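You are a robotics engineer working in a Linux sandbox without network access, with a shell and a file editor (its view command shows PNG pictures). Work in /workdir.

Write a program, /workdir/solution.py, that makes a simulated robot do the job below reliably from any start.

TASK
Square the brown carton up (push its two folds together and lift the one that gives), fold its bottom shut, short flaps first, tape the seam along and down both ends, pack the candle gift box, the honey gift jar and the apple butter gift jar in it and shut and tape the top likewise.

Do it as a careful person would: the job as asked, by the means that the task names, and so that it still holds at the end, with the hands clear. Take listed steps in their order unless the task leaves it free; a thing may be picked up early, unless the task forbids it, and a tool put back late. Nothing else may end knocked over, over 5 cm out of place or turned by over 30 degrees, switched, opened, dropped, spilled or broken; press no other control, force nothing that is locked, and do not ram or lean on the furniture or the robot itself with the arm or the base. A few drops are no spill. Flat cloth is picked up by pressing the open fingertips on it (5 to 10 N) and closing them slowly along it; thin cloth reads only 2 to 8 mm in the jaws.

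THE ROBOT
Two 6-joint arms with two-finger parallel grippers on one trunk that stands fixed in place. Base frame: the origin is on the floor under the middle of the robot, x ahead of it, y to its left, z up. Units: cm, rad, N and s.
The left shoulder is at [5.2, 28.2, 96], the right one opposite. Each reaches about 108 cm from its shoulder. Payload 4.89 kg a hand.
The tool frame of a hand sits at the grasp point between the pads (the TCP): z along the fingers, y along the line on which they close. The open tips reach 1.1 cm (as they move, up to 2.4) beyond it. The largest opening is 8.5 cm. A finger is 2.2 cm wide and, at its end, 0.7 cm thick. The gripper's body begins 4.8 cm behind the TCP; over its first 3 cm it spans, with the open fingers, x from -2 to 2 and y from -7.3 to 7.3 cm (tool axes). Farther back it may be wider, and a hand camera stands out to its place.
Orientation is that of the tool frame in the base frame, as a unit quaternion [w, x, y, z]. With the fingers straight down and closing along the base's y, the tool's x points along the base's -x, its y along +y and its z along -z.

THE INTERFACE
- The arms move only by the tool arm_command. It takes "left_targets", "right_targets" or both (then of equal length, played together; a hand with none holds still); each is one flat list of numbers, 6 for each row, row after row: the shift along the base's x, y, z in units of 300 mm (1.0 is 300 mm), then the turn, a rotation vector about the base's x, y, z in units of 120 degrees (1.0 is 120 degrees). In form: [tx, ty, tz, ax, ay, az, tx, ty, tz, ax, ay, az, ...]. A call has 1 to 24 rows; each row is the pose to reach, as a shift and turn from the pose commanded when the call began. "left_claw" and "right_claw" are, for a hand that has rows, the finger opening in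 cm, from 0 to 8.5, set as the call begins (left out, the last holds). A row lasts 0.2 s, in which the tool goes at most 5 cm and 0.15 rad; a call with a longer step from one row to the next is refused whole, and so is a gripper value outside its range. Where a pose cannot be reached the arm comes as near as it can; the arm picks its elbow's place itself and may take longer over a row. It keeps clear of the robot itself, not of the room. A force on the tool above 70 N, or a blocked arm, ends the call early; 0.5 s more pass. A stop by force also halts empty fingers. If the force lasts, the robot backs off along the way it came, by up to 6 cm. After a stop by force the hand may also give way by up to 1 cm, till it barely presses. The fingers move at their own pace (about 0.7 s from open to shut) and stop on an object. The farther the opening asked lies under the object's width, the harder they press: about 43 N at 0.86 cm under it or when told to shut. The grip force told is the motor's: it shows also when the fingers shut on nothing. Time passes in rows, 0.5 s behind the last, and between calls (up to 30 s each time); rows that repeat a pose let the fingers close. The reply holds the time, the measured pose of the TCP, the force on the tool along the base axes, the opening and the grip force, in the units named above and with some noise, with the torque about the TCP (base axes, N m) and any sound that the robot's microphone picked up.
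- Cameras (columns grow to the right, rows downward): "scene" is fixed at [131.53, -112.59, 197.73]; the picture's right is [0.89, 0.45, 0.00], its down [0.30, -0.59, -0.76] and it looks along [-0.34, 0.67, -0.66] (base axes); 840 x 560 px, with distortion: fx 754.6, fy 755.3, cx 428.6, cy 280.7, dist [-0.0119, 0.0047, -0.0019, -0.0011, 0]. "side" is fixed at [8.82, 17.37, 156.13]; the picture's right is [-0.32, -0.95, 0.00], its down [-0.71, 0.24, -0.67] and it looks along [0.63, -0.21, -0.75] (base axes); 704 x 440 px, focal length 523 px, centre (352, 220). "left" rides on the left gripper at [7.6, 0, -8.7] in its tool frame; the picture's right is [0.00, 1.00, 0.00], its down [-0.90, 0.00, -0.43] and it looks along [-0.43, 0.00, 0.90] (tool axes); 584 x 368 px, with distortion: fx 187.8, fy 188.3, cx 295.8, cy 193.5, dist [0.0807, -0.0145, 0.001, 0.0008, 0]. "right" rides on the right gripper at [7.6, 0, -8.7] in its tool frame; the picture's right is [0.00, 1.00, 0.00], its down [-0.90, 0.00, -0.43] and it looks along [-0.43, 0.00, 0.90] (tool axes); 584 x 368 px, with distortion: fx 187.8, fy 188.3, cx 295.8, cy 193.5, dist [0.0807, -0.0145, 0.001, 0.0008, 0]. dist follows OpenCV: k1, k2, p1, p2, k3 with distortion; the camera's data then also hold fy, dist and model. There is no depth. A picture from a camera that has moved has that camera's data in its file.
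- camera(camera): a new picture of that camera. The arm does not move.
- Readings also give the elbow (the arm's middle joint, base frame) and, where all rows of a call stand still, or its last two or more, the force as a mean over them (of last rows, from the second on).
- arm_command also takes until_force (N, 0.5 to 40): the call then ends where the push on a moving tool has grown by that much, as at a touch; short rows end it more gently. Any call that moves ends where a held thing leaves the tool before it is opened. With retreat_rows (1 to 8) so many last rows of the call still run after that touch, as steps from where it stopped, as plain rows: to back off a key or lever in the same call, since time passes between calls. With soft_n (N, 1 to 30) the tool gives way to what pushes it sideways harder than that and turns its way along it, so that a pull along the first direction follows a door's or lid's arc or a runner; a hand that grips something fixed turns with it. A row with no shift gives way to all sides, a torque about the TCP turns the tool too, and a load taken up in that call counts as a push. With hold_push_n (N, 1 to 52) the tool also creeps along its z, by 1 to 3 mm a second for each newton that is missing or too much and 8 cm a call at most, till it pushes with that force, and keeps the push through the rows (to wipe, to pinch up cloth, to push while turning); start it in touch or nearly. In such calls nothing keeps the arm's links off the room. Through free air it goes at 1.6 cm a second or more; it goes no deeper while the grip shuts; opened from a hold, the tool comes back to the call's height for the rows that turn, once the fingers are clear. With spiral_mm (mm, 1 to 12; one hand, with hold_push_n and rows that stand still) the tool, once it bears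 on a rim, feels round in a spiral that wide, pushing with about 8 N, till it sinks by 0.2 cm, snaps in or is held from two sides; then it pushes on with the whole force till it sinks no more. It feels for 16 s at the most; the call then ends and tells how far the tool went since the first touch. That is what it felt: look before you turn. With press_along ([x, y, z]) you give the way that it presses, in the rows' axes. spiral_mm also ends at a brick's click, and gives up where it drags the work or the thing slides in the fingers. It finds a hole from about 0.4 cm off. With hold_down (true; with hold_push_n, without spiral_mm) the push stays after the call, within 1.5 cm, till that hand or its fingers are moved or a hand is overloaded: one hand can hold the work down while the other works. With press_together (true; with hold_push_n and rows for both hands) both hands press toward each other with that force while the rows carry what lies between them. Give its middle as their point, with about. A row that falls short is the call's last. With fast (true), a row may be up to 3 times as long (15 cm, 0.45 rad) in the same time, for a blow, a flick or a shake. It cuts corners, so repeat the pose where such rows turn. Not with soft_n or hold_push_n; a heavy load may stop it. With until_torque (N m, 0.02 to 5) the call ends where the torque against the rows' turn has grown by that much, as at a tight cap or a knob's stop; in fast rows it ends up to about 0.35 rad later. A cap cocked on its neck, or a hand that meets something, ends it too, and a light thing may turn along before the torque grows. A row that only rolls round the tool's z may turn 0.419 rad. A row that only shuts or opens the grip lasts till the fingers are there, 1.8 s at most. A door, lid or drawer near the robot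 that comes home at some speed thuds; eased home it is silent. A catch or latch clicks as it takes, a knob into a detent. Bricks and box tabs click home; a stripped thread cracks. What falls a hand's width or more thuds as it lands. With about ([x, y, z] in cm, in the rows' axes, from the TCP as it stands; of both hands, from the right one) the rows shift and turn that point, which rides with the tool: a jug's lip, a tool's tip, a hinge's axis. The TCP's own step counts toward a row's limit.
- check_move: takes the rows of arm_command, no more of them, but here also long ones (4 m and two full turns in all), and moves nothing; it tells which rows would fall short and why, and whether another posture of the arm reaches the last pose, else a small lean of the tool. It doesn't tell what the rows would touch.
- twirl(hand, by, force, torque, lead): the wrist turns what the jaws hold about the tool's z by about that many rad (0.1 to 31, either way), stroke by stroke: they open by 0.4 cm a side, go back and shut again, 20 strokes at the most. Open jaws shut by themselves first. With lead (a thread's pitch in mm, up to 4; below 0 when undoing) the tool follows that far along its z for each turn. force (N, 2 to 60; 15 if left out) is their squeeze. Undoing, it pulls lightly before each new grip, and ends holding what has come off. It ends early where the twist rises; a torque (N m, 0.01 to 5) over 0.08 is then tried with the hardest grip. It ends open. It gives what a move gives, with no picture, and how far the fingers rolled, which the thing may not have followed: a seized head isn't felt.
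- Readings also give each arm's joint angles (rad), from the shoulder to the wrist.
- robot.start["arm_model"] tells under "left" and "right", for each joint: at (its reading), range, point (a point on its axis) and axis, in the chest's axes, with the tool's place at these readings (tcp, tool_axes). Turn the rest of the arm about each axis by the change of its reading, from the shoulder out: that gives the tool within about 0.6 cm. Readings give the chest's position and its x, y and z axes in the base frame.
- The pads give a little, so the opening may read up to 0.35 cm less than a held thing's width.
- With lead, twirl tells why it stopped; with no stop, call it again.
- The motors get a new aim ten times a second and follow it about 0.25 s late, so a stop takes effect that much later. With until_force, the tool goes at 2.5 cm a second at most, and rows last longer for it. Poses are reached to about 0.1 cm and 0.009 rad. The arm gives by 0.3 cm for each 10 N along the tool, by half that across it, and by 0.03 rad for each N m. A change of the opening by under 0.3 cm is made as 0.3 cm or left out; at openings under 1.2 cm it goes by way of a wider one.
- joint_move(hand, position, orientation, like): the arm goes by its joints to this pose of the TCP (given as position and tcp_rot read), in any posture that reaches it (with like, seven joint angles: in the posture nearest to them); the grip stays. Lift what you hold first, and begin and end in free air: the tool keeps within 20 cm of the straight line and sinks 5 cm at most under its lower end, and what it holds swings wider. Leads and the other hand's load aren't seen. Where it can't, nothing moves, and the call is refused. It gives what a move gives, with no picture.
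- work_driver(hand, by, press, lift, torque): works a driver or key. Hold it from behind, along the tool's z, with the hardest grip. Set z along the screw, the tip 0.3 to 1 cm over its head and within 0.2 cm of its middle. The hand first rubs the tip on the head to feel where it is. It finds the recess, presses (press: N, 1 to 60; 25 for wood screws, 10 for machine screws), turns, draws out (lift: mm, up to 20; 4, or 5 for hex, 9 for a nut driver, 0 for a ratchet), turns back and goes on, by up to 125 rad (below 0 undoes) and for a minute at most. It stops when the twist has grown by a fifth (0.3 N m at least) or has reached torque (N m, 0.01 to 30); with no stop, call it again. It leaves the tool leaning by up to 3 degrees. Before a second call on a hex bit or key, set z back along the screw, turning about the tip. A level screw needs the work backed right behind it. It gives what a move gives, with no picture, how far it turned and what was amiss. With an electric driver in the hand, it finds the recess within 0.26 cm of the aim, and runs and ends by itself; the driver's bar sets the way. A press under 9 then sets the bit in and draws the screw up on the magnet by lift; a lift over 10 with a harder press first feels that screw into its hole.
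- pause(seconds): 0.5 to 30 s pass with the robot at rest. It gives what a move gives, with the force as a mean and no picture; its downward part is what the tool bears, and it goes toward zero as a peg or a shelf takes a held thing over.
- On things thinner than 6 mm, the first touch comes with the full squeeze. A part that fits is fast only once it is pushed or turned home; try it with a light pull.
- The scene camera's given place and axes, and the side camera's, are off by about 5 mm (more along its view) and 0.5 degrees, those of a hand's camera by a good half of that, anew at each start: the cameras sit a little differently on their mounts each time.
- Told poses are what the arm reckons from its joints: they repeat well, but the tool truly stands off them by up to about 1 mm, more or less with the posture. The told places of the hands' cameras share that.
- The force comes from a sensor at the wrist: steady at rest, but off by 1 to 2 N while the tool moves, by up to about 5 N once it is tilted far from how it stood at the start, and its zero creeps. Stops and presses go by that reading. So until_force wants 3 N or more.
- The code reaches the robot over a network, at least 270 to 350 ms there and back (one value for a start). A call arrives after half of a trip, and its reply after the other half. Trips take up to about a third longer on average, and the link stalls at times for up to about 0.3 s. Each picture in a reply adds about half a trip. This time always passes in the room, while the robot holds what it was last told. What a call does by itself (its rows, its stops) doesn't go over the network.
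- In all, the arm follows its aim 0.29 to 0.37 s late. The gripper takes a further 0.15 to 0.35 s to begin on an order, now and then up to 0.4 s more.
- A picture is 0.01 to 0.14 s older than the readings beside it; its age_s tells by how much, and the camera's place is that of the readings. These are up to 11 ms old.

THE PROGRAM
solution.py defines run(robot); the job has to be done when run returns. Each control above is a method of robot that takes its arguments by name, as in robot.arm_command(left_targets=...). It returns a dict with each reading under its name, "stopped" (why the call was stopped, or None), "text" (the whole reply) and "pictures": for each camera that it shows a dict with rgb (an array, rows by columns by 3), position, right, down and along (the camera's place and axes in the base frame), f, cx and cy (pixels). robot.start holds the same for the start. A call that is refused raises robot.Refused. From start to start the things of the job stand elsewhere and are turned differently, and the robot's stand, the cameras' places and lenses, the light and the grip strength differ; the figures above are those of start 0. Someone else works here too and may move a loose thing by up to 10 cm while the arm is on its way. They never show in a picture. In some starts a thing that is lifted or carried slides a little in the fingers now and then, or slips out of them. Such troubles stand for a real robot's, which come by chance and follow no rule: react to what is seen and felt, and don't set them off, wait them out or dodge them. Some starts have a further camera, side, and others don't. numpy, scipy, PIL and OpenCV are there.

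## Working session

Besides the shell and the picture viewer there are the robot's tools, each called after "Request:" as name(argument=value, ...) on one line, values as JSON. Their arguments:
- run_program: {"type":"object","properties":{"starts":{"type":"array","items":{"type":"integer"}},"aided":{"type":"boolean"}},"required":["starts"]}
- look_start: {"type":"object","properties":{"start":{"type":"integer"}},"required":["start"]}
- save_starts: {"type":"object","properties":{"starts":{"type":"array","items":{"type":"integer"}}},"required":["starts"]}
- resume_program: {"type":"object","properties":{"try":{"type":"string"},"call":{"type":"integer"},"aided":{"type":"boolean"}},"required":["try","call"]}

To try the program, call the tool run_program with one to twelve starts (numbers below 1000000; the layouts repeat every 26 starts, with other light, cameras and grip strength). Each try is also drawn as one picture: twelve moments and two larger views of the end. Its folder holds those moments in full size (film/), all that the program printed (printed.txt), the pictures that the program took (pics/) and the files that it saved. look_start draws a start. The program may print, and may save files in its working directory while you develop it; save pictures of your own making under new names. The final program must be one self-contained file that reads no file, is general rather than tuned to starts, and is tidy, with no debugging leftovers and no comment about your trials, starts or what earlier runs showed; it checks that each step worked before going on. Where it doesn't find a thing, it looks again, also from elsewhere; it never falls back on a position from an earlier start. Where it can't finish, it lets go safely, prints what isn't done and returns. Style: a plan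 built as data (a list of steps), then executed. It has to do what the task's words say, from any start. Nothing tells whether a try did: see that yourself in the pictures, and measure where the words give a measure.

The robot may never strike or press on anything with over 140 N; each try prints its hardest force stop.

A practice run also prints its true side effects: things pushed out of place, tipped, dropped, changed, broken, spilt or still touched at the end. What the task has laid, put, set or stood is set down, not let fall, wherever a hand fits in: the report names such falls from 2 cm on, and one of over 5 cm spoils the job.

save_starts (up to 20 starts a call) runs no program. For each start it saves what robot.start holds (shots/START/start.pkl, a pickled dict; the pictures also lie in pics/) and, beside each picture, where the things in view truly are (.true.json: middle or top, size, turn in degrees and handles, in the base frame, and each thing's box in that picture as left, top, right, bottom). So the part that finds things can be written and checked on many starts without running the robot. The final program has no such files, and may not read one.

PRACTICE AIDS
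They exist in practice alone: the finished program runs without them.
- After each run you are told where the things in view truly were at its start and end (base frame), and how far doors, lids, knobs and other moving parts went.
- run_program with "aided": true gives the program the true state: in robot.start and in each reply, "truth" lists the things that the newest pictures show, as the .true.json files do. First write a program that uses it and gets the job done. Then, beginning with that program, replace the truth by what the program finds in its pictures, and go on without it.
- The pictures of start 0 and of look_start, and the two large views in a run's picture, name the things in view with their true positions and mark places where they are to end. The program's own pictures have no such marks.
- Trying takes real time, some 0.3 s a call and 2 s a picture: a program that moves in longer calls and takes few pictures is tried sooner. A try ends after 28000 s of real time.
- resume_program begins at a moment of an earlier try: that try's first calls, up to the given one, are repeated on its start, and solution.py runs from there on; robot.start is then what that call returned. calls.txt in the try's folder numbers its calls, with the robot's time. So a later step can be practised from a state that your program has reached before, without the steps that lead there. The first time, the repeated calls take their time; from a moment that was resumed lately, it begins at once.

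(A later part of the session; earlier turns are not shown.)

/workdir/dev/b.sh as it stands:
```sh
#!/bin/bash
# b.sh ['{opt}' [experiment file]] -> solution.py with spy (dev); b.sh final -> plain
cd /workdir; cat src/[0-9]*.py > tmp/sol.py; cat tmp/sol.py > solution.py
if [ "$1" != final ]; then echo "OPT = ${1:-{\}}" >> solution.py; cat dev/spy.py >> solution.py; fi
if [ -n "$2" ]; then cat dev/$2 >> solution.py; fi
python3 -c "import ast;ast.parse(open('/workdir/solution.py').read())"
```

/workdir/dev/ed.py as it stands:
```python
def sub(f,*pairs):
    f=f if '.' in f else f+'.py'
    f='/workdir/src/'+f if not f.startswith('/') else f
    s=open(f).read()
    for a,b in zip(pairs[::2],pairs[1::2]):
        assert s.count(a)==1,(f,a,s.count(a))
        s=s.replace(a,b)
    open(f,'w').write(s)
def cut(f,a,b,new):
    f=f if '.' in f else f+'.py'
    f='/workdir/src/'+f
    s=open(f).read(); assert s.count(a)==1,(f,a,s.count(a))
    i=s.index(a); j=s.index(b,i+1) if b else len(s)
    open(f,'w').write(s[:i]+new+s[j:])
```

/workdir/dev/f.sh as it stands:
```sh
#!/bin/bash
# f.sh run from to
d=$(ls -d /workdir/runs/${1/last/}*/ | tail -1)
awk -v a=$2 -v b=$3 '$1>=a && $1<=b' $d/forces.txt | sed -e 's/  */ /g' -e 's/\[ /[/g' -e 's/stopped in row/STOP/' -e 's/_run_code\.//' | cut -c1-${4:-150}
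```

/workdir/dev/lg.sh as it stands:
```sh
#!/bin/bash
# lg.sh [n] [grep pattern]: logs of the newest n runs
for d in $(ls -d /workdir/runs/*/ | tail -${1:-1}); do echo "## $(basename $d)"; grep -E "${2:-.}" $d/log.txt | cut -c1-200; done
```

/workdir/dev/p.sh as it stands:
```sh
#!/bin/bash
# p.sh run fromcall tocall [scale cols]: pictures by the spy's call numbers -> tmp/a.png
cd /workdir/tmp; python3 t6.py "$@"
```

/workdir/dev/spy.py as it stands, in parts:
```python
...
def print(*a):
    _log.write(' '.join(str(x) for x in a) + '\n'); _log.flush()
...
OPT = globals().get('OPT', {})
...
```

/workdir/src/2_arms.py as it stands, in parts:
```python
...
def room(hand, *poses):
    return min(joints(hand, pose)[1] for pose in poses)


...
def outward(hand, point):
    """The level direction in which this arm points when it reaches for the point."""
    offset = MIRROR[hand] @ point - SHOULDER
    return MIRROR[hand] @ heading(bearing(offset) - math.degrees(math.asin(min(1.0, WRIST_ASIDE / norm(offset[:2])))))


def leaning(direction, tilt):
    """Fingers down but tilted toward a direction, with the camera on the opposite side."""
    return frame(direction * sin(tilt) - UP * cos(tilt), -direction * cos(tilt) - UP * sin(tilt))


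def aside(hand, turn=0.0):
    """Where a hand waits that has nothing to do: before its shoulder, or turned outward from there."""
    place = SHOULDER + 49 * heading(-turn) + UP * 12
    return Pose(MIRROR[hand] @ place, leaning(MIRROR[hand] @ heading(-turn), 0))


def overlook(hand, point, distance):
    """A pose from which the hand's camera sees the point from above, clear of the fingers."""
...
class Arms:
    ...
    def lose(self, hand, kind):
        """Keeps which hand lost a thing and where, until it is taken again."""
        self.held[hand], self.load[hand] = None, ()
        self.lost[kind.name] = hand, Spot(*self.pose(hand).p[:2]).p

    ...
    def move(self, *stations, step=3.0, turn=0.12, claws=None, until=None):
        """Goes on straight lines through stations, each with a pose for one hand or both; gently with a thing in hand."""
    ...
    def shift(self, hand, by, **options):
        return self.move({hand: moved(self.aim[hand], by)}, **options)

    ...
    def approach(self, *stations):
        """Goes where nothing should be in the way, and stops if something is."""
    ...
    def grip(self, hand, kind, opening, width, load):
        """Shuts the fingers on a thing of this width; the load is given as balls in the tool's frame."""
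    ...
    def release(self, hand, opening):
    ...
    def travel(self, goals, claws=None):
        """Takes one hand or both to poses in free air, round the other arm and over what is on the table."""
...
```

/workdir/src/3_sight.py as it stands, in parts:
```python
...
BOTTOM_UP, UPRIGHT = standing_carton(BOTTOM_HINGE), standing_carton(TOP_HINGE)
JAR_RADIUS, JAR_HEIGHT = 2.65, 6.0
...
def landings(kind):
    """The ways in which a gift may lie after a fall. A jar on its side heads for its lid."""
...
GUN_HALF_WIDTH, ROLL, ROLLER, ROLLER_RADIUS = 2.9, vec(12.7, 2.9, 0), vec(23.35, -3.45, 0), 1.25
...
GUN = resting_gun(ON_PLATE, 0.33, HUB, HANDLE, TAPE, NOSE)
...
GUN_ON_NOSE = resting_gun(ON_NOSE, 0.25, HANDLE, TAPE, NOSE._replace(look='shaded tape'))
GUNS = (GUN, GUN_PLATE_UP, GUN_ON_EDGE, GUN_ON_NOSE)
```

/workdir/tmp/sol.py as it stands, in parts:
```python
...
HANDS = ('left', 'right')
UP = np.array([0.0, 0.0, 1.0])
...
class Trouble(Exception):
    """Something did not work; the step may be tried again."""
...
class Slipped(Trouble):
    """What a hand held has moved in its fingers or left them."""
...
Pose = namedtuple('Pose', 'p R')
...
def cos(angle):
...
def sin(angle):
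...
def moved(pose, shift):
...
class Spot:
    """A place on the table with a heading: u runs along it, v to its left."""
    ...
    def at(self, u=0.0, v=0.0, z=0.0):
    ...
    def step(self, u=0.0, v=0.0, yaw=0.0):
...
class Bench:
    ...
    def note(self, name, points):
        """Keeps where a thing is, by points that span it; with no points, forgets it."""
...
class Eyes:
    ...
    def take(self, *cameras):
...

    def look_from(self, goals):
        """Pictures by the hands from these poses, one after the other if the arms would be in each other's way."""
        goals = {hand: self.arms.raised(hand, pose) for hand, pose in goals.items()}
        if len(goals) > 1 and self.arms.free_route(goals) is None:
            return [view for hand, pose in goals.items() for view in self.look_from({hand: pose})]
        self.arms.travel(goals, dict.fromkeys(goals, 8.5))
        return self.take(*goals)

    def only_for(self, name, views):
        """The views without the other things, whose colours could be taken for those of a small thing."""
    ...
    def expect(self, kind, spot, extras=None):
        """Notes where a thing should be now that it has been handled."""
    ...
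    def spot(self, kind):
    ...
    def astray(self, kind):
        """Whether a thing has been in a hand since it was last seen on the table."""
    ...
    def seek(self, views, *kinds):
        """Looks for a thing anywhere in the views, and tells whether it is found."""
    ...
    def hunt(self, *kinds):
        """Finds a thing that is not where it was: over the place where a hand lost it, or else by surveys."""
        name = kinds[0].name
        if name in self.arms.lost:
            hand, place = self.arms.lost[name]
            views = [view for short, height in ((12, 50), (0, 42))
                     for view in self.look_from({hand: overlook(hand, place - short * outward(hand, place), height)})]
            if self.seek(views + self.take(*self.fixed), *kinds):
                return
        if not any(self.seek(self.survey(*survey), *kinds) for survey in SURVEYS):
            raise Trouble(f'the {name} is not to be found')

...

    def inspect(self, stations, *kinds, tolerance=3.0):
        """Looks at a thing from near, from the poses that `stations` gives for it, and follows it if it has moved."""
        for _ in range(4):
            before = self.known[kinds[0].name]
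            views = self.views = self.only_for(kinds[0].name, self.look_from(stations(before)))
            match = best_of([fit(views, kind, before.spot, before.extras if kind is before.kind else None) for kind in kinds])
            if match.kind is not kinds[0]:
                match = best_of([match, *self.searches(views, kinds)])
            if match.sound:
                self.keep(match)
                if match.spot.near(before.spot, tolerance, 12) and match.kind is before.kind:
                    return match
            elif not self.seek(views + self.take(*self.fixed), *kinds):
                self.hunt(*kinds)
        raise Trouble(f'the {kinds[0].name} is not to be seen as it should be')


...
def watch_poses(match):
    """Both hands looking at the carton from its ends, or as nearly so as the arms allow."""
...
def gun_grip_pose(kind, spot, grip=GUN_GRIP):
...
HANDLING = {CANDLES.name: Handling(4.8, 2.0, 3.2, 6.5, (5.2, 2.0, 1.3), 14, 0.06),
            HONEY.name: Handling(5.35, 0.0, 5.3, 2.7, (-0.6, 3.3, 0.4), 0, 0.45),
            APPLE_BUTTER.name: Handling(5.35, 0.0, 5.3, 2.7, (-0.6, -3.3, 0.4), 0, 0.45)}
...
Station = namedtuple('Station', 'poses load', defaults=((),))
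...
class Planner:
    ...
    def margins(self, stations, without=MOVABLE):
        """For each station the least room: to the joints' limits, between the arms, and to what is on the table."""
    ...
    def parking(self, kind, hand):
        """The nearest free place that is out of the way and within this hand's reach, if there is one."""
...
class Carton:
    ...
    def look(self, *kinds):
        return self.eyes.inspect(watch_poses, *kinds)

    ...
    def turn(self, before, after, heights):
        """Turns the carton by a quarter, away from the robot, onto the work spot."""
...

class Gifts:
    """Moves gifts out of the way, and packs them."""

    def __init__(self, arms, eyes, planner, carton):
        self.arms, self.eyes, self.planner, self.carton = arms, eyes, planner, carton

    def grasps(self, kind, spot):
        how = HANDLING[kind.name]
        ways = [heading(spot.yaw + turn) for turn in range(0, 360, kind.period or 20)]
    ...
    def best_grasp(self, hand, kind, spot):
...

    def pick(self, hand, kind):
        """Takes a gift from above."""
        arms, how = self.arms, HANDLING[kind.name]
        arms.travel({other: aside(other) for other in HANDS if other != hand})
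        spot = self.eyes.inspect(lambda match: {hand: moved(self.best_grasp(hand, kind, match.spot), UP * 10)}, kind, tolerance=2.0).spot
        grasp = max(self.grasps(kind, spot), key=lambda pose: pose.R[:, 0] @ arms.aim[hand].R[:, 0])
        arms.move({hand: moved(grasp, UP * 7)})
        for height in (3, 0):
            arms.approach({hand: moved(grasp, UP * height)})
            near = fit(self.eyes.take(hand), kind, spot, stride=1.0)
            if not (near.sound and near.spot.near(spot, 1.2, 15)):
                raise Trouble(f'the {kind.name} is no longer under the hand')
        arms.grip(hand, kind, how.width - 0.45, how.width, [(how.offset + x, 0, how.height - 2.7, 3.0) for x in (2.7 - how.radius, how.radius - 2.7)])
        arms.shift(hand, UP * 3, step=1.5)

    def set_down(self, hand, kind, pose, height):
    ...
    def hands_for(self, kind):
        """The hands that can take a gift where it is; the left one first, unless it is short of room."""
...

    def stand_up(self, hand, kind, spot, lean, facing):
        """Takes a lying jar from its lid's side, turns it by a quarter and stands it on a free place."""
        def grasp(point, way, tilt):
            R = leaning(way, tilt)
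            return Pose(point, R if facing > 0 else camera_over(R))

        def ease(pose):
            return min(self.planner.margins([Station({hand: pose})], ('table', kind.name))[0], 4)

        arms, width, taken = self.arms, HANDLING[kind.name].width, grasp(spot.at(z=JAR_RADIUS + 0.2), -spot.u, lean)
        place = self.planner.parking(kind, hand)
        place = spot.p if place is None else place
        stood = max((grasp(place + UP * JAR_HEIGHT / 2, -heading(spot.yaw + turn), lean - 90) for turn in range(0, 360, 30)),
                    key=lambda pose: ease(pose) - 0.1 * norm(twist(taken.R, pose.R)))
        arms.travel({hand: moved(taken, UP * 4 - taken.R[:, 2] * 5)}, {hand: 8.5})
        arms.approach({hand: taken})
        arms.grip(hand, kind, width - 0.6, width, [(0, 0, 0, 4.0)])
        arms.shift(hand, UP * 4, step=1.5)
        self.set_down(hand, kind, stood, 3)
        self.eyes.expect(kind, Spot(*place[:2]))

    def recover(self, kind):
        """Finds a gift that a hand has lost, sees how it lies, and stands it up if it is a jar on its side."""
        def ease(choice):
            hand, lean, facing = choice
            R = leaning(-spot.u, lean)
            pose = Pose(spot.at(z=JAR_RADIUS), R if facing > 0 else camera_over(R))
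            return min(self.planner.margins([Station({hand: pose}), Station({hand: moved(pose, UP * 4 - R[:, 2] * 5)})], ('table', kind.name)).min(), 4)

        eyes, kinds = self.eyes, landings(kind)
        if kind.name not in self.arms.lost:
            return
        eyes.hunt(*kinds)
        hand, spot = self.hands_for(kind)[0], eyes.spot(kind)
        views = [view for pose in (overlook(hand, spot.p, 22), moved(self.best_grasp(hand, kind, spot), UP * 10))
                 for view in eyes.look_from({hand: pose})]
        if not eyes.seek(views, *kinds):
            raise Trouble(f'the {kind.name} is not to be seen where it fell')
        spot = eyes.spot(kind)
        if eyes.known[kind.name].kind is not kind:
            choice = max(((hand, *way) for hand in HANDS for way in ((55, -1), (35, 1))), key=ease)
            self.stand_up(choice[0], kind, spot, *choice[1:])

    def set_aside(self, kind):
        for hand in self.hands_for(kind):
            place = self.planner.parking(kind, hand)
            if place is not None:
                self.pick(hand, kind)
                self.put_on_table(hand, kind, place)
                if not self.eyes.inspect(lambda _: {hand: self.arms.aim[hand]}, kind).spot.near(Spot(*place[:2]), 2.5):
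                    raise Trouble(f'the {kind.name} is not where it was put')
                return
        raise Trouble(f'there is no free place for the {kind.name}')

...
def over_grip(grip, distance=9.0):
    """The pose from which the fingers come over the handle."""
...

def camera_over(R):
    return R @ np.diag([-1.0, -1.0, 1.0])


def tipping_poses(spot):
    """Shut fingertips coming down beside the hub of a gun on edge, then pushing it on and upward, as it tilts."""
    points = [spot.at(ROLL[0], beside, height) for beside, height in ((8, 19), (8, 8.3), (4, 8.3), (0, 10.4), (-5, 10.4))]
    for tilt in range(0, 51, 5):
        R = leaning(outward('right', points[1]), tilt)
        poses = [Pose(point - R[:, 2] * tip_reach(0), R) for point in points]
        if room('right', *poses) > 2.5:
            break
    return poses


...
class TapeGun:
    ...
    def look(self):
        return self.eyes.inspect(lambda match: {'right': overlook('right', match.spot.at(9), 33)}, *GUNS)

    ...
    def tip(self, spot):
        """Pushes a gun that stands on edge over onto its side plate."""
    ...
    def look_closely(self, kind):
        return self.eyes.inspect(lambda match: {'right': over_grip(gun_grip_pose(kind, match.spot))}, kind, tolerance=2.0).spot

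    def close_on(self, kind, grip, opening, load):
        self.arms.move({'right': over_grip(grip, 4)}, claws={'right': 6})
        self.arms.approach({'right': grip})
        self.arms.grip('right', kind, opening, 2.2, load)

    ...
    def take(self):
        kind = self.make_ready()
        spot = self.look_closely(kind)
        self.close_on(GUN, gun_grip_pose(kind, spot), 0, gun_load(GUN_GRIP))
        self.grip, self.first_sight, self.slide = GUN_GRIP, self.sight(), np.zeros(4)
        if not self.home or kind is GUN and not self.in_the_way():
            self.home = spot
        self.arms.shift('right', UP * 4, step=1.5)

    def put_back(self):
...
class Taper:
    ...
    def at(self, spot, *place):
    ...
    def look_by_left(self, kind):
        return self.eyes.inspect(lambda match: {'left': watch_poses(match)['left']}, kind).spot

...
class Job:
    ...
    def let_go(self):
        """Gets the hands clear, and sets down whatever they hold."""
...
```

```bash
cd /workdir; dev/lg.sh 1 | cut -c1-150
```

```text
## 064_start44
== tape the top call 380 t 1037
   see 382 upright 65.3 -9.9 -47 [31, 68, 54, 58] s358.33 err -0.5 0.1 0 [90, 91, 53, 53]
   see 386 gun-nose 88.1 -31.6 101  s121.29 err 7.3 -0.2 4 tilt 90
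   seek 386 tape gun True
   see 388 gun-edge 94.1 -30.6 124  s72.85 err 9.1 2.5 -19 tilt 90
   see 390 gun-nose 88.6 -30.7 103  s53.22 err 6.5 0.1 2 tilt 90
   see 392 gun-nose 88.5 -30.8 103  s58.14 err 6.6 0.0 2 tilt 90
   see 395 gun-nose 91.1 -29.0 122  s47.57 err 6.1 1.1 -17 tilt 90
   see 397 gun-nose 84.3 -32.0 89  s46.79 err 7.7 -2.6 16 tilt 90
   seek 399 tape gun False
   see 404 gun-nose 88.3 -31.6 102  s121.77 err 7.3 -0.1 3 tilt 90
   seek 404 tape gun True
   see 407 gun-nose 73.2 -29.9 54  s31.96 err 12.6 -8.0 51 tilt 90
tape the top: the tape gun is not to be seen as it should be
   see 411 gun-edge 97.3 -26.0 146  s72.90 err 9.4 4.4 -41 tilt 90
   see 413 gun-nose 88.4 -30.6 103  s56.70 err 6.3 -0.0 2 tilt 90
   see 415 gun-nose 88.4 -30.8 103  s57.81 err 6.5 -0.0 2 tilt 90
   see 418 gun-nose 72.8 -29.6 52  s29.56 err 12.9 -7.9 53 tilt 90
   seek 420 tape gun False
   see 424 gun-nose 88.0 -31.6 100  s119.98 err 7.2 -0.3 5 tilt 90
   seek 424 tape gun True
   see 427 gun-nose 72.4 -29.6 52  s30.99 err 13.1 -8.2 53 tilt 90
   seek 429 tape gun False
   see 434 gun-nose 88.2 -31.6 101  s121.64 err 7.3 -0.2 4 tilt 90
   seek 434 tape gun True
tape the top: the tape gun is not to be seen as it should be
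   see 436 gun-edge 93.9 -30.8 123  s73.13 err 9.1 2.4 -18 tilt 90
   see 438 gun-nose 88.5 -30.7 103  s53.31 err 6.5 0.0 2 tilt 90
   see 440 gun-edge 94.4 -30.3 125  s61.77 err 9.0 2.8 -20 tilt 90
   see 442 gun-nose 88.6 -30.7 104  s53.59 err 6.5 0.1 1 tilt 90
tape the top: the tape gun is not to be seen as it should be
   see 445 gun-nose 88.4 -30.8 103  s57.81 err 6.5 -0.0 2 tilt 90
   see 448 gun-nose 72.8 -29.6 52  s29.24 err 12.9 -8.0 53 tilt 90
   seek 450 tape gun False
   see 455 gun-nose 88.1 -31.6 101  s120.66 err 7.2 -0.3 4 tilt 90
   seek 455 tape gun True
   see 458 gun-nose 72.7 -29.5 52  s32.36 err 12.9 -8.1 53 tilt 90
   seek 460 tape gun False
   see 465 gun-nose 88.2 -31.6 101  s122.38 err 7.3 -0.1 4 tilt 90
   seek 465 tape gun True
tape the top: the tape gun is not to be seen as it should be
   see 467 gun-edge 93.9 -30.7 123  s73.03 err 9.0 2.5 -18 tilt 90
   see 469 gun-nose 88.5 -30.7 103  s53.08 err 6.5 0.0 2 tilt 90
   see 471 gun-nose 88.5 -30.8 103  s57.92 err 6.6 0.0 2 tilt 90
   see 474 gun-nose 72.8 -29.7 52  s29.43 err 12.9 -7.9 53 tilt 90
   seek 476 tape gun False
   see 480 gun-nose 88.1 -31.6 101  s120.95 err 7.3 -0.2 4 tilt 90
   seek 480 tape gun True
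   see 483 gun-nose 72.7 -29.5 51  s32.46 err 12.9 -7.9 54 tilt 90
   seek 485 tape gun False
   see 489 gun-nose 88.2 -31.6 101  s120.59 err 7.3 -0.2 4 tilt 90
   seek 489 tape gun True
tape the top: the tape gun is not to be seen as it should be
Not done: tape the top; leave the tape gun in order; take the hands away
```

```bash
cd /workdir; dev/p.sh 064_start44 384 397 0.75 3
```

```text
(no output)
```

View /workdir/tmp/a.png

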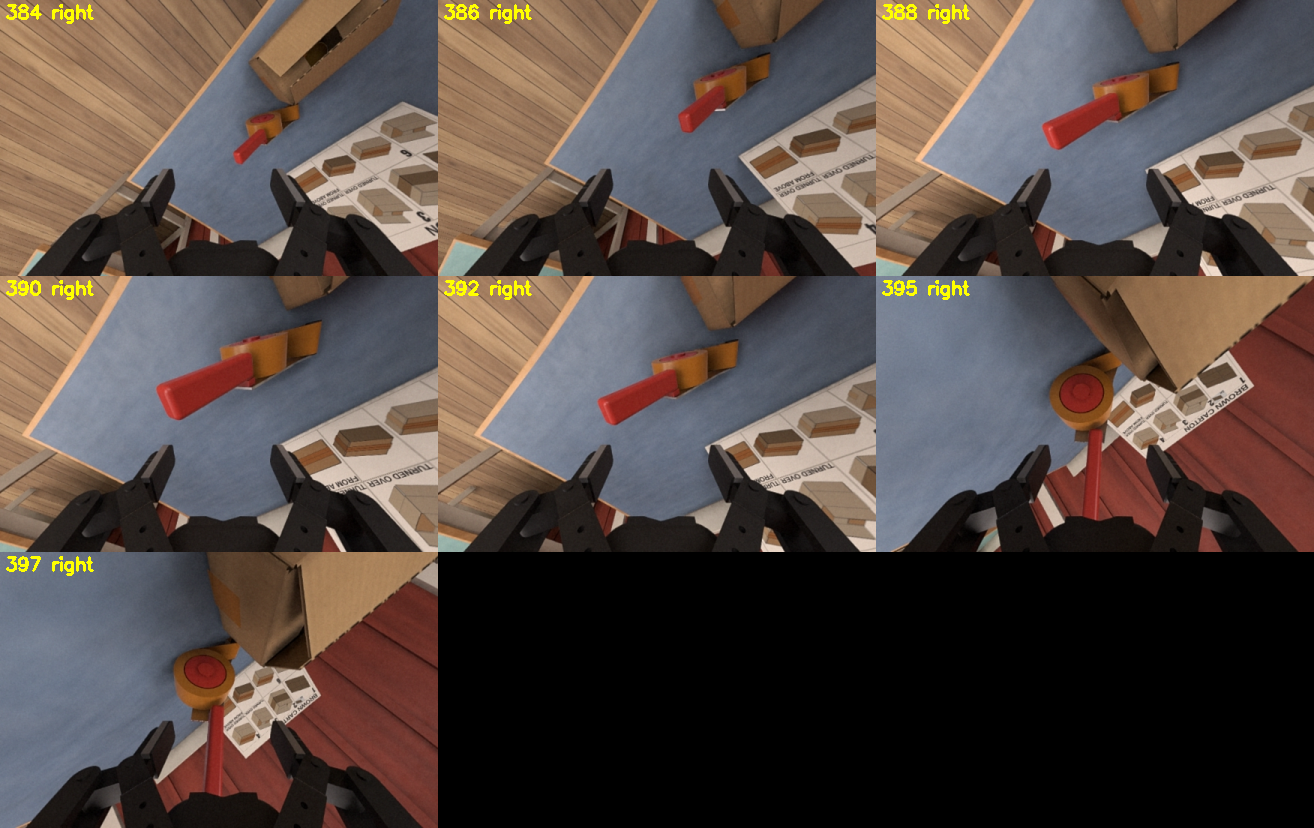

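```bash
cd /workdir/dev; python3 - <<'E'
from ed import *
sub('5_eyes','''    def look_from(self, goals):
''','''    def look_over(self, hand, place, height):
        """Pictures of a place from two points above it."""
        return [view for short, higher in ((12, 8), (0, 0))
                for view in self.look_from({hand: overlook(hand, place - short * outward(hand, place), height + higher)})]

    def look_from(self, goals):
''',
'''        if name in self.arms.lost:
            hand, place = self.arms.lost[name]
            views = [view for short, height in ((12, 50), (0, 42))
                     for view in self.look_from({hand: overlook(hand, place - short * outward(hand, place), height)})]
            if self.seek(views + self.take(*self.fixed), *kinds):
                return
''','''        if name in self.arms.lost and self.seek(self.look_over(*self.arms.lost[name], 42) + self.take(*self.fixed), *kinds):
            return
''',
'''    def inspect(self, stations, *kinds, tolerance=3.0):
        """Looks at a thing from near, from the poses that `stations` gives for it, and follows it if it has moved."""
''','''    def inspect(self, look, *kinds, tolerance=3.0):
        """Sees a thing in the near views that `look` takes of its last known place, and follows it if it has moved."""
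''',"self.only_for(kinds[0].name, self.look_from(stations(before)))","self.only_for(kinds[0].name, look(before))")
sub('7_carton',"return self.eyes.inspect(watch_poses, *kinds)","return self.eyes.inspect(lambda match: self.eyes.look_from(watch_poses(match)), *kinds)")
sub('8a_gifts',"""        spot = self.eyes.inspect(lambda match: {hand: moved(self.best_grasp(hand, kind, match.spot), UP * 10)}, kind, tolerance=2.0).spot
""","""        spot = self.eyes.inspect(partial(self.look_before_grasp, hand, kind), kind, tolerance=2.0).spot
""",
'''    def pick(self, hand, kind):''','''    def look_before_grasp(self, hand, kind, match):
        return self.eyes.look_from({hand: moved(self.best_grasp(hand, kind, match.spot), UP * 10)})

    def pick(self, hand, kind):''',
"self.eyes.inspect(lambda _: {hand: self.arms.aim[hand]}, kind)","self.eyes.inspect(lambda _: self.eyes.look_from({hand: self.arms.aim[hand]}), kind)",
'''        views = [view for pose in (overlook(hand, spot.p, 22), moved(self.best_grasp(hand, kind, spot), UP * 10))
                 for view in eyes.look_from({hand: pose})]
''','''        views = eyes.look_over(hand, spot.p, 22) + self.look_before_grasp(hand, kind, eyes.known[kind.name])
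''')
sub('8b_gun',"self.eyes.inspect(lambda match: {'right': overlook('right', match.spot.at(9), 33)}, *GUNS)","self.eyes.inspect(lambda match: self.eyes.look_over('right', match.spot.at(9), 33), *GUNS)",
'''        return self.eyes.inspect(lambda match: {'right': over_grip(gun_grip_pose(kind, match.spot))}, kind, tolerance=2.0).spot
''','''        def look(match):
            return self.eyes.look_from({'right': over_grip(gun_grip_pose(kind, match.spot))})

        return self.eyes.inspect(look, kind, tolerance=2.0).spot
''',
'''        spot = self.look_closely(kind)
        self.close_on(GUN,''','''        spot = self.look_closely(kind) if kind is GUN else self.eyes.spot(kind)
        self.close_on(GUN,''',
"        self.arms.move({'right': over_grip(grip, 4)}, claws={'right': 6})\n","        self.arms.travel({'right': over_grip(grip)}, {'right': 6})\n        self.arms.move({'right': over_grip(grip, 4)})\n",
"self.eyes.inspect(lambda match: {'left': watch_poses(match)['left']}, kind)","self.eyes.inspect(lambda match: self.eyes.look_from({'left': watch_poses(match)['left']}), kind)")
E
cd ..; dev/b.sh "{'resume':('063_start44',380),'dropped':1}"
```

```text
(no output)
```

Request:
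resume_program(try="063_start44", call=380, aided=true)

```text
start 44: the program ran to its end; ended at 1388 s after 149 calls; force stops 0; side effects: none; picture: runs/065_start44/film.png
truly, at the start (base frame, cm): brown carton middle [72.0, -9.8, 74.2], turned -39.0 degrees; candle gift box middle [52.3, 15.0, 75.6], turned 80.0 degrees; brown carton inside top [68.8, -13.6, 81.8], turned -39.0 degrees; honey gift jar middle [37.5, 8.6, 77.0], turned 74.0 degrees; apple butter gift jar middle [46.7, 2.0, 77.0], turned -151.0 degrees; brown carton back bottom flap middle [77.6, -26.5, 75.1], turned to 0.0 degrees (shut 90.0, open 0.0); brown carton front bottom flap middle [66.0, -17.0, 74.2], turned to 0.0 degrees (shut 90.0, open 0.0); brown carton back wall middle [83.6, -19.3, 75.1], turned to 178.0 degrees (shut 90.0, open 0.0); brown carton left bottom flap middle [63.6, -14.5, 74.8], turned to 0.0 degrees (shut 90.0, open 0.0); brown carton left wall middle [69.3, -7.5, 74.8], turned to 2.0 degrees (shut 90.0, open 0.0); brown carton back top flap middle [89.5, -12.0, 75.1], turned to 0.0 degrees (shut 90.0, open 0.0); brown carton left top flap middle [75.0, -0.6, 74.8], turned to 0.0 degrees (shut 90.0, open 0.0); brown carton front top flap middle [77.9, -2.5, 74.2], turned to 0.0 degrees (shut 90.0, open 0.0)
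truly, at the end (base frame, cm): brown carton middle [70.6, -4.2, 79.7], turned -47.0 degrees; candle gift box middle [69.2, -13.7, 76.3], turned -135.0 degrees; honey gift jar middle [67.0, -6.9, 77.4], turned 156.0 degrees; brown carton back top flap middle [62.3, -12.2, 85.3], turned to 90.2 degrees (shut 90.0, open 0.0); brown carton right top flap middle [70.0, -15.0, 84.9], turned to 90.6 degrees (shut 90.0, open 0.0); brown carton back wall middle [59.5, -14.8, 79.7], turned to 91.1 degrees (shut 90.0, open 0.0); brown carton right wall middle [72.7, -17.7, 79.7], turned to 88.9 degrees (shut 90.0, open 0.0); brown carton front top flap middle [67.8, -6.8, 85.3], turned to 90.3 degrees (shut 90.0, open 0.0); brown carton left top flap middle [60.1, -4.0, 84.9], turned to 90.4 degrees (shut 90.0, open 0.0)
truly, parts that move: brown carton back bottom flap turns from 90 (shut) to 0 (open) degrees: 0 at the start, 0 to 0 on the way, 0 at the end; brown carton front bottom flap turns from 90 (shut) to 0 (open) degrees: 0 at the start, 0 to 0 on the way, 0 at the end; brown carton back wall turns from 90 (shut) to 0 (open) degrees: 178 at the start, 91.1 to 178 on the way, 91.1 at the end; brown carton left bottom flap turns from 90 (shut) to 0 (open) degrees: 0 at the start, 0 to 89.7 on the way, 89.7 at the end; brown carton left wall turns from 90 (shut) to 0 (open) degrees: 2 at the start, 2 to 88.9 on the way, 88.9 at the end; brown carton back top flap turns from 90 (shut) to 0 (open) degrees: 0 at the start, 0 to 90.3 on the way, 90.2 at the end; brown carton left top flap turns from 90 (shut) to 0 (open) degrees: 0 at the start, 0 to 90.4 on the way, 90.4 at the end; brown carton front top flap turns from 90 (shut) to 0 (open) degrees: 0 at the start, 0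 to 90.3 on the way, 90.3 at the end
```

```bash
cd /workdir; dev/lg.sh 1 | cut -c1-150 | head -40
```

```text
## 065_start44
== tape the top call 380 t 1038
   see 382 upright 65.1 -10.0 -48 [90, 90, 56, 58] s355.96 err -0.4 0.4 1 [90, 91, 53, 53]
   see 386 gun-edge 91.4 -36.2 113  s259.40 err 0.2 0.3 -1 tilt 90
   seek 386 tape gun True
   see 390 gun-edge 91.4 -36.3 113  s265.15 err 0.3 0.2 -1 tilt 90
   do 391 tip
   see 400 gun 101.9 -32.7 90  s226.53 err -0.1 0.3 1 tilt 0
   see 404 gun 102.0 -32.6 90  s234.07 err -0.2 0.4 1 tilt 0
   do 405 drag
   see 417 gun 97.7 -30.9 52  s266.61 err -0.5 0.3 1 tilt 0
   see 419 gun 97.4 -31.0 52  s118.07 err -0.2 0.1 1 tilt 0
   hold 427 [-0.1  0.   0.4] pitch 3.2 True
   see 435 upright 64.9 -9.6 -47 [90, 79, 56, 56] s761.31 err 0.1 0.3 -0 [90, 91, 53, 53]
   tape 0.29 [0.01 0.05]
   see 439 gun 98.0 -31.2 52  s266.57 err -0.5 0.3 1 tilt 0
   see 441 gun 97.6 -31.3 52  s116.29 err -0.2 0.1 1 tilt 0
   see 449 upright 65.1 -9.9 -47 [90, 87, 56, 56] s382.95 err -0.3 0.3 0 [90, 91, 53, 53]
   hold 515 [0.  0.1 0.4] pitch 2.1 True
   see 523 upright 64.8 -9.6 -47 [90, 90, 88, 87] s790.43 err 0.1 0.3 -0 [90, 91, 90, 90]
   tape 0.57 [0.53 0.59]
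== leave the tape gun in order call 523 t 1369
   see 527 gun 98.1 -31.3 51  s269.45 err -0.5 0.4 1 tilt 0
== take the hands away call 527 t 1379
The carton is packed and taped.
```

```bash
cd /workdir/dev; cat > x4.py <<'E'

def experiment(job):
    arms, gun, taper, kind = job.arms, job.gun, job.taper, OPT.get('kind', BOTTOM_UP)
    for how, u, v, yaw in OPT['lays'] + [(None, 0, 0, 0)]:
        for tries in range(3):
            try:
                if job.eyes.astray(GUN): taper.look_by_left(kind); job.eyes.hunt(*GUNS)
                gun.take()
                print('-- taken', CLOCK[1], 't %.0f' % CLOCK[0], 'next', how, u, v, yaw)
                if how is None: gun.put_back(); return
                spot = job.planner.work.step(u, v, yaw).step(-ROLL[0])
                pose = gun_grip_pose(GUN_ON_NOSE, spot, gun.grip)
                try: arms.travel({'right': moved(pose, UP * 4)})
                except Slipped: raise
                except Trouble as t: print('cannot lay', t); gun.put_back(); break
                arms.move({'right': moved(pose, -UP * 1)}, step=0.5, until=3)
                arms.release('right', 6)
                arms.move({'right': over_grip(arms.aim['right'])})
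                if how == 'plate':
                    job.eyes.expect(GUN_ON_NOSE, spot)
                    gun.tip(spot.step(2 * ROLL[0], 0, 180))
                job.bench.note(GUN.name, None)
                arms.lost[GUN.name] = 'right', spot.at(12)
                print('   LAID', CLOCK[1])
                raise Slipped('dropped')
            except Trouble as t:
                print('trouble:', t); job.let_go()
                if str(t) == 'dropped': break
        else:
            return
E
cd ..; dev/b.sh "{'resume':('063_start38',128),'lays':[('nose',24,2,150),('nose',32,2,90),('plate',32,0,150),('plate',30,0,100)]}" x4.py
```

```text
(no output)
```

Request:
resume_program(try="063_start38", call=128, aided=true)

```text
start 38: the program ran to its end; ended at 1049 s after 266 calls; force stops 0; side effects: none; picture: runs/066_start38/film.png
truly, at the start (base frame, cm): brown carton middle [80.4, -20.7, 74.2], turned -45.0 degrees; candle gift box middle [57.2, -8.6, 75.6], turned 62.0 degrees; brown carton inside top [76.8, -24.1, 81.8], turned -45.0 degrees; honey gift jar middle [65.4, 2.9, 77.0], turned 42.0 degrees; apple butter gift jar middle [43.9, -3.4, 77.0], turned -16.0 degrees; brown carton left bottom flap middle [71.5, -24.5, 74.8], turned to 0.0 degrees (shut 90.0, open 0.0); brown carton front bottom flap middle [73.7, -27.3, 74.2], turned to 0.0 degrees (shut 90.0, open 0.0)
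truly, at the end (base frame, cm): brown carton middle [54.8, -12.4, 87.1], turned -50.0 degrees; candle gift box middle [56.2, 22.0, 75.6], turned 180.0 degrees; brown carton inside top [60.6, -7.4, 92.1], turned -50.0 degrees; honey gift jar middle [72.1, 15.9, 77.0], turned -19.0 degrees; apple butter gift jar middle [34.0, 6.0, 77.0], turned -16.0 degrees; red tape gun middle [108.9, -34.0, 76.9], turned 31.0 degrees; brown carton right wall middle [68.0, -16.2, 87.1], turned to 87.7 degrees (shut 90.0, open 0.0); brown carton right top flap middle [68.0, -16.2, 78.2], turned to 0.3 degrees (shut 90.0, open 0.0)
truly, parts that move: brown carton left bottom flap turns from 90 (shut) to 0 (open) degrees: 0 at the start, 0 to 150.2 on the way, 91.1 at the end; brown carton front bottom flap turns from 90 (shut) to 0 (open) degrees: 0 at the start, 0 to 90.3 on the way, 53.2 at the end; brown carton back bottom flap turns from 90 (shut) to 0 (open) degrees: 0 at the start, 0 to 90.3 on the way, 53.2 at the end; brown carton right bottom flap turns from 90 (shut) to 0 (open) degrees: -0 at the start, -0.1 to 148.4 on the way, 89.9 at the end; brown carton back wall turns from 90 (shut) to 0 (open) degrees: 178 at the start, 45.9 to 178 on the way, 92.3 at the end; brown carton right wall turns from 90 (shut) to 0 (open) degrees: 2 at the start, 2 to 134.1 on the way, 87.7 at the end; brown carton back top flap turns from 90 (shut) to 0 (open) degrees: 0 at the start, -0.6 to 0.3 on the way, -0.3 at the end; brown carton left top flap turns from 90 (shut) to 0 (open) degrees: 0 at the start, 0 to 0.4 on the way, 0.4 at the end
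```

```bash
cd /workdir; dev/lg.sh 1 | grep -v botup | cut -c1-120 | head -90
```

```text
## 066_start38
   see 132 gun 102.8 -51.3 49  s264.44 err -0.3 0.0 1 tilt 0
   see 134 gun 103.1 -51.2 49  s124.66 err -0.6 0.2 1 tilt 0
-- taken 140 t 380 next nose 24 2 150
   LAID 145
trouble: dropped
   see 152 gun-nose 85.6 -39.4 104  s132.78 err 6.8 -0.2 0 tilt 90
   seek 152 tape gun True
   see 156 gun-nose 85.4 -39.4 103  s121.38 err 6.8 -0.3 2 tilt 90
-- taken 163 t 443 next nose 32 2 90
   LAID 168
trouble: dropped
   see 178 gun-nose 79.1 -41.3 44  s105.48 err 7.0 -0.3 2 tilt 90
   seek 178 tape gun True
   see 182 gun-nose 79.1 -41.3 44  s93.32 err 7.0 -0.3 2 tilt 90
   do 183 tip
   see 192 gun 102.6 -48.4 98  s223.08 err -0.3 -0.0 0 tilt 0
   seek 192 tape gun True
   see 196 gun 102.7 -48.5 97  s227.77 err -0.2 -0.0 1 tilt 0
   do 197 drag
   see 209 gun 98.3 -46.6 61  s249.81 err -0.2 -0.0 1 tilt 0
   see 212 gun 98.6 -46.4 61  s124.25 err -0.5 0.2 1 tilt 0
-- taken 218 t 574 next plate 32 0 150
   do 223 tip
   LAID 229
trouble: dropped
   see 236 gun-plate 64.1 -45.3 73  s79.13 err 0.2 -0.0 -2 tilt 174
   seek 236 tape gun True
   see 240 gun-plate 64.0 -44.8 72  s96.61 err -0.2 -0.3 -1 tilt 174
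   do 241 drag
   see 254 gun-plate 81.1 -39.7 67  s102.73 err -0.4 -0.2 -1 tilt 176
   seek 254 tape gun True
   see 258 gun-plate 80.8 -39.7 67  s102.81 err -0.4 -0.0 -2 tilt 175
   do 259 drag
trouble: the right hand did not meet what it felt for
   see 269 gun-plate 80.0 -39.6 65  s101.66 err -0.3 -0.2 -1 tilt 176
   do 270 drag
   see 281 gun-plate 82.1 -31.9 63  s102.25 err -0.3 -0.2 -1 tilt 176
   do 282 flip
   see 285 gun-plate 82.4 -32.0 64  s45.84 err -0.5 0.1 -2 tilt 176
   see 303 gun 82.3 -32.6 63  s265.94 err -0.2 0.0 1 tilt 0
   see 306 gun 82.6 -32.4 63  s125.27 err -0.5 0.2 1 tilt 0
-- taken 312 t 840 next plate 30 0 100
   do 317 tip
   LAID 323
trouble: dropped
   see 330 gun-nose 70.0 -38.0 54  s112.00 err 7.1 0.1 0 tilt 90
   seek 330 tape gun True
   see 334 gun-nose 69.6 -37.7 52  s97.84 err 7.1 -0.2 2 tilt 90
   do 335 drag
   see 348 gun-nose 87.4 -41.9 49  s99.64 err 6.9 -0.5 4 tilt 90
   see 352 gun-nose 87.3 -41.9 48  s94.97 err 6.9 -0.6 5 tilt 90
   do 353 tip
   see 362 gun 112.9 -47.0 104  s215.72 err -0.2 -0.2 1 tilt 0
   see 366 gun 112.9 -47.0 104  s207.14 err -0.1 -0.2 1 tilt 0
   do 367 drag
   see 380 gun 101.8 -40.1 31  s290.01 err -0.3 0.0 0 tilt 0
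   see 382 gun 102.2 -40.0 31  s125.75 err -0.6 0.1 0 tilt 0
-- taken 388 t 1038 next None 0 0 0
Not done: tape the bottom; lay the carton on its side; stand it on its bottom; spread the long top flaps; pack the candl
```

```bash
cd /workdir; dev/b.sh "{'resume':('063_start38',250),'drops':[(1,(0,50)),(1,(0,-50)),(1,None),(2,(0,50)),(2,(0,-50)),(2,None),(0,0.3),(0,0.45),(0,None)]}" x3.py
```

```text
(no output)
```

Request:
resume_program(try="063_start38", call=250, aided=true)

```text
start 38: the program ran to its end; ended at 786 s after 58 calls; force stops 0; side effects: none; picture: runs/067_start38/film.png
truly, at the start (base frame, cm): brown carton middle [80.4, -20.7, 74.2], turned -45.0 degrees; candle gift box middle [57.2, -8.6, 75.6], turned 62.0 degrees; brown carton inside top [76.8, -24.1, 81.8], turned -45.0 degrees; honey gift jar middle [65.4, 2.9, 77.0], turned 42.0 degrees; apple butter gift jar middle [43.9, -3.4, 77.0], turned -16.0 degrees; brown carton left bottom flap middle [71.5, -24.5, 74.8], turned to 0.0 degrees (shut 90.0, open 0.0); brown carton front bottom flap middle [73.7, -27.3, 74.2], turned to 0.0 degrees (shut 90.0, open 0.0)
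truly, at the end (base frame, cm): brown carton middle [58.4, -15.9, 87.1], turned -49.0 degrees; candle gift box middle [56.2, 22.0, 75.6], turned 180.0 degrees; brown carton inside top [64.2, -10.9, 92.1], turned -49.0 degrees; honey gift jar middle [72.9, 16.8, 76.7], turned -81.0 degrees; apple butter gift jar middle [34.1, 6.0, 77.0], turned -16.0 degrees; brown carton back wall middle [69.7, -5.5, 87.1], turned to 88.4 degrees (shut 90.0, open 0.0); brown carton left wall middle [56.7, -2.3, 87.1], turned to 91.6 degrees (shut 90.0, open 0.0); brown carton back top flap middle [69.6, -5.6, 77.8], turned to 1.5 degrees (shut 90.0, open 0.0); brown carton back bottom flap middle [67.4, -7.5, 95.0], turned to 52.9 degrees (shut 90.0, open 0.0); brown carton left bottom flap middle [59.3, -5.1, 92.3], turned to 91.0 degrees (shut 90.0, open 0.0); brown carton left top flap middle [56.7, -2.3, 78.2], turned to 0.4 degrees (shut 90.0, open 0.0); brown carton front bottom flap middle [60.7, -13.9, 95.0], turned to 53.1 degrees (shut 90.0, open 0.0); leaflet middle [104.1, 14.4, 87.3], turned -37.0 degrees; brown carton right bottom flap middle [68.8, -16.3, 92.3], turned to 89.9 degrees (shut 90.0, open 0.0); brown carton right wall middle [71.4, -19.1, 87.1], turned to 91.6 degrees (shut 90.0, open 0.0); brown carton front top flap middle [58.4, -15.9, 77.8], turned to 1.1 degrees (shut 90.0, open 0.0)
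truly, parts that move: brown carton left bottom flap turns from 90 (shut) to 0 (open) degrees: 0 at the start, 0 to 91.1 on the way, 91 at the end; brown carton front bottom flap turns from 90 (shut) to 0 (open) degrees: 0 at the start, 0 to 90.3 on the way, 53.1 at the end; brown carton back bottom flap turns from 90 (shut) to 0 (open) degrees: 53.3 at the start, 52.9 to 90.3 on the way, 52.9 at the end; brown carton right bottom flap turns from 90 (shut) to 0 (open) degrees: 90 at the start, 89.9 to 90 on the way, 89.9 at the end; brown carton back wall turns from 90 (shut) to 0 (open) degrees: 91.1 at the start, 87.6 to 92.6 on the way, 88.4 at the end; brown carton right wall turns from 90 (shut) to 0 (open) degrees: 88.9 at the start, 87.4 to 92.5 on the way, 91.6 at the end; brown carton back top flap turns from 90 (shut) to 0 (open) degrees: -0.3 at the start, -0.3 to 2.2 on the way, 1.5 at the end; brown carton front top flap turns from 90 (shut) to 0 (open) degrees: 1.4 at the start, 0.4 to 1.4 on the way, 1.1 at the end
```

```bash
cd /workdir; dev/lg.sh 1 | grep -v botup | cut -c1-120 | head -90
```

```text
## 067_start38
   see 253 honey  72.0 16.0 0  s23.04 err 0.1 -0.1 0 tilt 0
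-- taken 260 t 668 next 1 (0, 50)
   LAID 263
trouble: dropped
   see 268 honey -lying 72.8 16.8 8  s28.57 err 0.1 -0.0 -90 tilt 90
   seek 268 honey gift jar True
   see 274 honey -lying 72.9 16.8 9  s49.65 err -0.0 -0.0 90 tilt 90
   seek 274 honey gift jar True
trouble: a hand met something on its way
   see 283 honey -lying 72.9 16.8 9  s29.34 err 0.0 0.0 -90 tilt 90
   seek 283 honey gift jar True
   see 289 honey -lying 72.9 16.8 9  s49.77 err 0.0 -0.0 -90 tilt 90
   seek 289 honey gift jar True
trouble: a hand met something on its way
   see 298 honey -lying 72.9 16.8 9  s28.83 err 0.0 -0.0 -90 tilt 90
   seek 298 honey gift jar True
   see 304 honey -lying 72.9 16.8 9  s49.85 err 0.0 -0.0 -90 tilt 90
   seek 304 honey gift jar True
trouble: a hand met something on its way
Not done: pack the candle gift box; pack the honey gift jar; pack the apple butter gift jar; fold the short top flaps; f
```

```bash
cd /workdir; dev/f.sh 067 272 279; dev/p.sh 067 268 274 0.75 3
```

```text
273 697 look_from.travel l [-13.7 26.1 15.2] F[0 0 0] w8.5 g0 r [15.3 -28. 34. ] F[0 0 0] w3.0 g0 
275 704 stand_up.travel l [-13.3 27.9 21.9] F[0 1 1] w8.5 g0 r [15.3 -28. 34. ] F[0 1 0] w3.0 g0 
276 706 stand_up.travel l [-11.9 28.6 11. ] F[0 1 1] w8.5 g0 r [15.3 -28. 34. ] F[0 0 -1] w3.0 g0 
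277 710 stand_up.approach l [-13.2 26.8 5. ] F[0 1 2] w8.5 g0 r [15.3 -28. 34. ] F[0 0 0] w3.0 g0 STOP 15 (left hand): the force on the tool changed
278 713 let_go.back_off l [-13.2 26.9 17. ] F[0 1 1] w8.5 g0 r [15.3 -28. 34. ] F[0 0 0] w3.0 g0 
279 718 look_from.travel l [-21.3 19.7 41.3] F[0 1 0] w8.5 g0 r [15.3 -28. 34. ] F[0 0 0] w3.0 g0 
```

View /workdir/tmp/a.png

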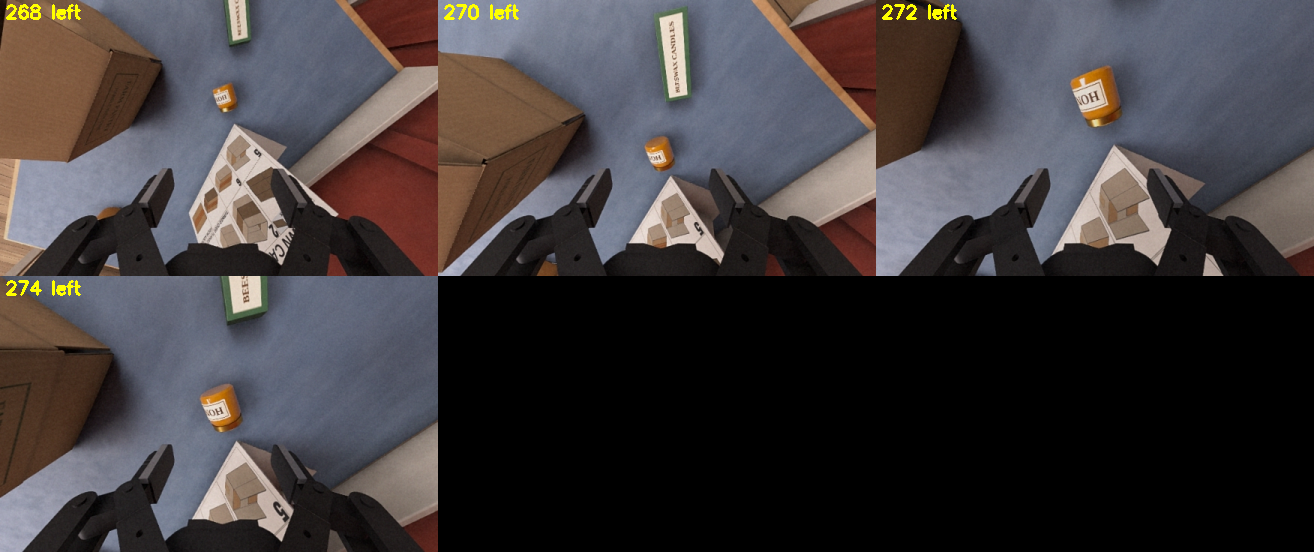

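```bash
cd /workdir/dev; python3 - <<'E'
from ed import *
cut('8a_gifts','    def stand_up(','    def set_aside(','''    def stand_up(self, kind, spot):
        """Takes a jar that lies on its side and sets it on a free place, turned up as far as there is room for."""
        def ease(hand, pose):
            stations = [Station({hand: pose}), Station({hand: moved(pose, UP * 4 - pose.R[:, 2] * 5)})]
            return min(*self.planner.margins(stations, ('table', kind.name)), 2.0, self.planner.margins(stations, (kind.name,))[0] * 4)

        def worth(choice):
            hand, (side, lean, turn) = choice
            return 2 * ease(hand, jar_pose(spot, side, lean, 0)) + turn / 90

        arms, width = self.arms, HANDLING[kind.name].width
        hand, (side, lean, turn) = max(itertools.product(HANDS, UPENDINGS), key=worth)
        taken, place = jar_pose(spot, side, lean, 0), self.planner.parking(kind, hand)
        if ease(hand, taken) < -1 or place is None:
            raise Trouble(f'there is no room to stand the {kind.name} up')
        stood = max((jar_pose(Spot(*place[:2], yaw), side, lean, turn) for yaw in range(0, 360, 20)),
                    key=lambda pose: ease(hand, pose) + 0.1 * room(hand, pose))
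        arms.travel({hand: moved(taken, UP * 4 - taken.R[:, 2] * 5)}, {hand: 8.5})
        arms.approach({hand: taken})
        arms.grip(hand, kind, width - 0.6, width, [(0, 0, 0.6, 4.0)])
        arms.shift(hand, UP * 4, step=1.5)
        self.set_down(hand, kind, stood, 3)
        self.eyes.expect(kind, Spot(*place[:2]))
        arms.lose(hand, kind)

    def recover(self, kind):
        """Finds a gift that a hand has lost, sees how it lies, and stands it up if it is a jar on its side."""
        eyes, kinds = self.eyes, landings(kind)
        for _ in range(3) if kind.name in self.arms.lost else ():
            eyes.hunt(*kinds)
            hand, match = self.hands_for(kind)[0], eyes.known[kind.name]
            if not eyes.seek(eyes.look_over(hand, match.spot.p, 22) + self.look_before_grasp(hand, kind, match), *kinds):
                raise Trouble(f'the {kind.name} is not to be seen where it fell')
            if eyes.known[kind.name].kind is kind:
                return
            self.stand_up(kind, eyes.spot(kind))

''')
sub('8a_gifts','''class Gifts:''','''# Ways to turn a lying jar up: the side of the hand's camera, the hand's lean toward the lid, and the turn.
UPENDINGS = ((1, 35, 90), (1, 20, 82), (1, 5, 67), (-1, 50, 90), (-1, 30, 70), (1, 0, 0), (-1, 0, 0))


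def jar_pose(spot, side, lean, turn):
    """The hand on a jar that rests on the table with its lid raised by this turn."""
    R = leaning(-spot.u, lean - turn)
    return Pose(spot.at(z=JAR_RADIUS * cos(turn) + JAR_HEIGHT / 2 * sin(turn)) - 0.6 * R[:, 2], R if side > 0 else camera_over(R))


class Gifts:''')
cut('8b_gun','def camera_over','def tipping_poses','')
sub('2_arms','def aside(','''def camera_over(R):
    """The same fingers with the camera on the other side."""
    return R @ np.diag([-1.0, -1.0, 1.0])


def aside(''')
E
cd ..; dev/b.sh "{'resume':('063_start46',250),'drops':[(1,(0,50)),(1,(0,-50)),(1,None),(2,(0,50)),(2,(0,-50)),(2,None),(0,0.3),(0,0.45),(0,None)]}" x3.py;  grep "^== pack" runs/063_start46/log.txt
```

```text
== pack the candle gift box call 248 t 638
== pack the honey gift jar call 270 t 695
== pack the apple butter gift jar call 291 t 755
```

```bash
cd /workdir; dev/b.sh "{'resume':('063_start46',248),'drops':[(1,(0,50)),(1,(0,-50)),(1,None),(2,(0,50)),(2,(0,-50)),(2,None),(0,0.3),(0,0.45),(0,None)]}" x3.py
```

```text
(no output)
```

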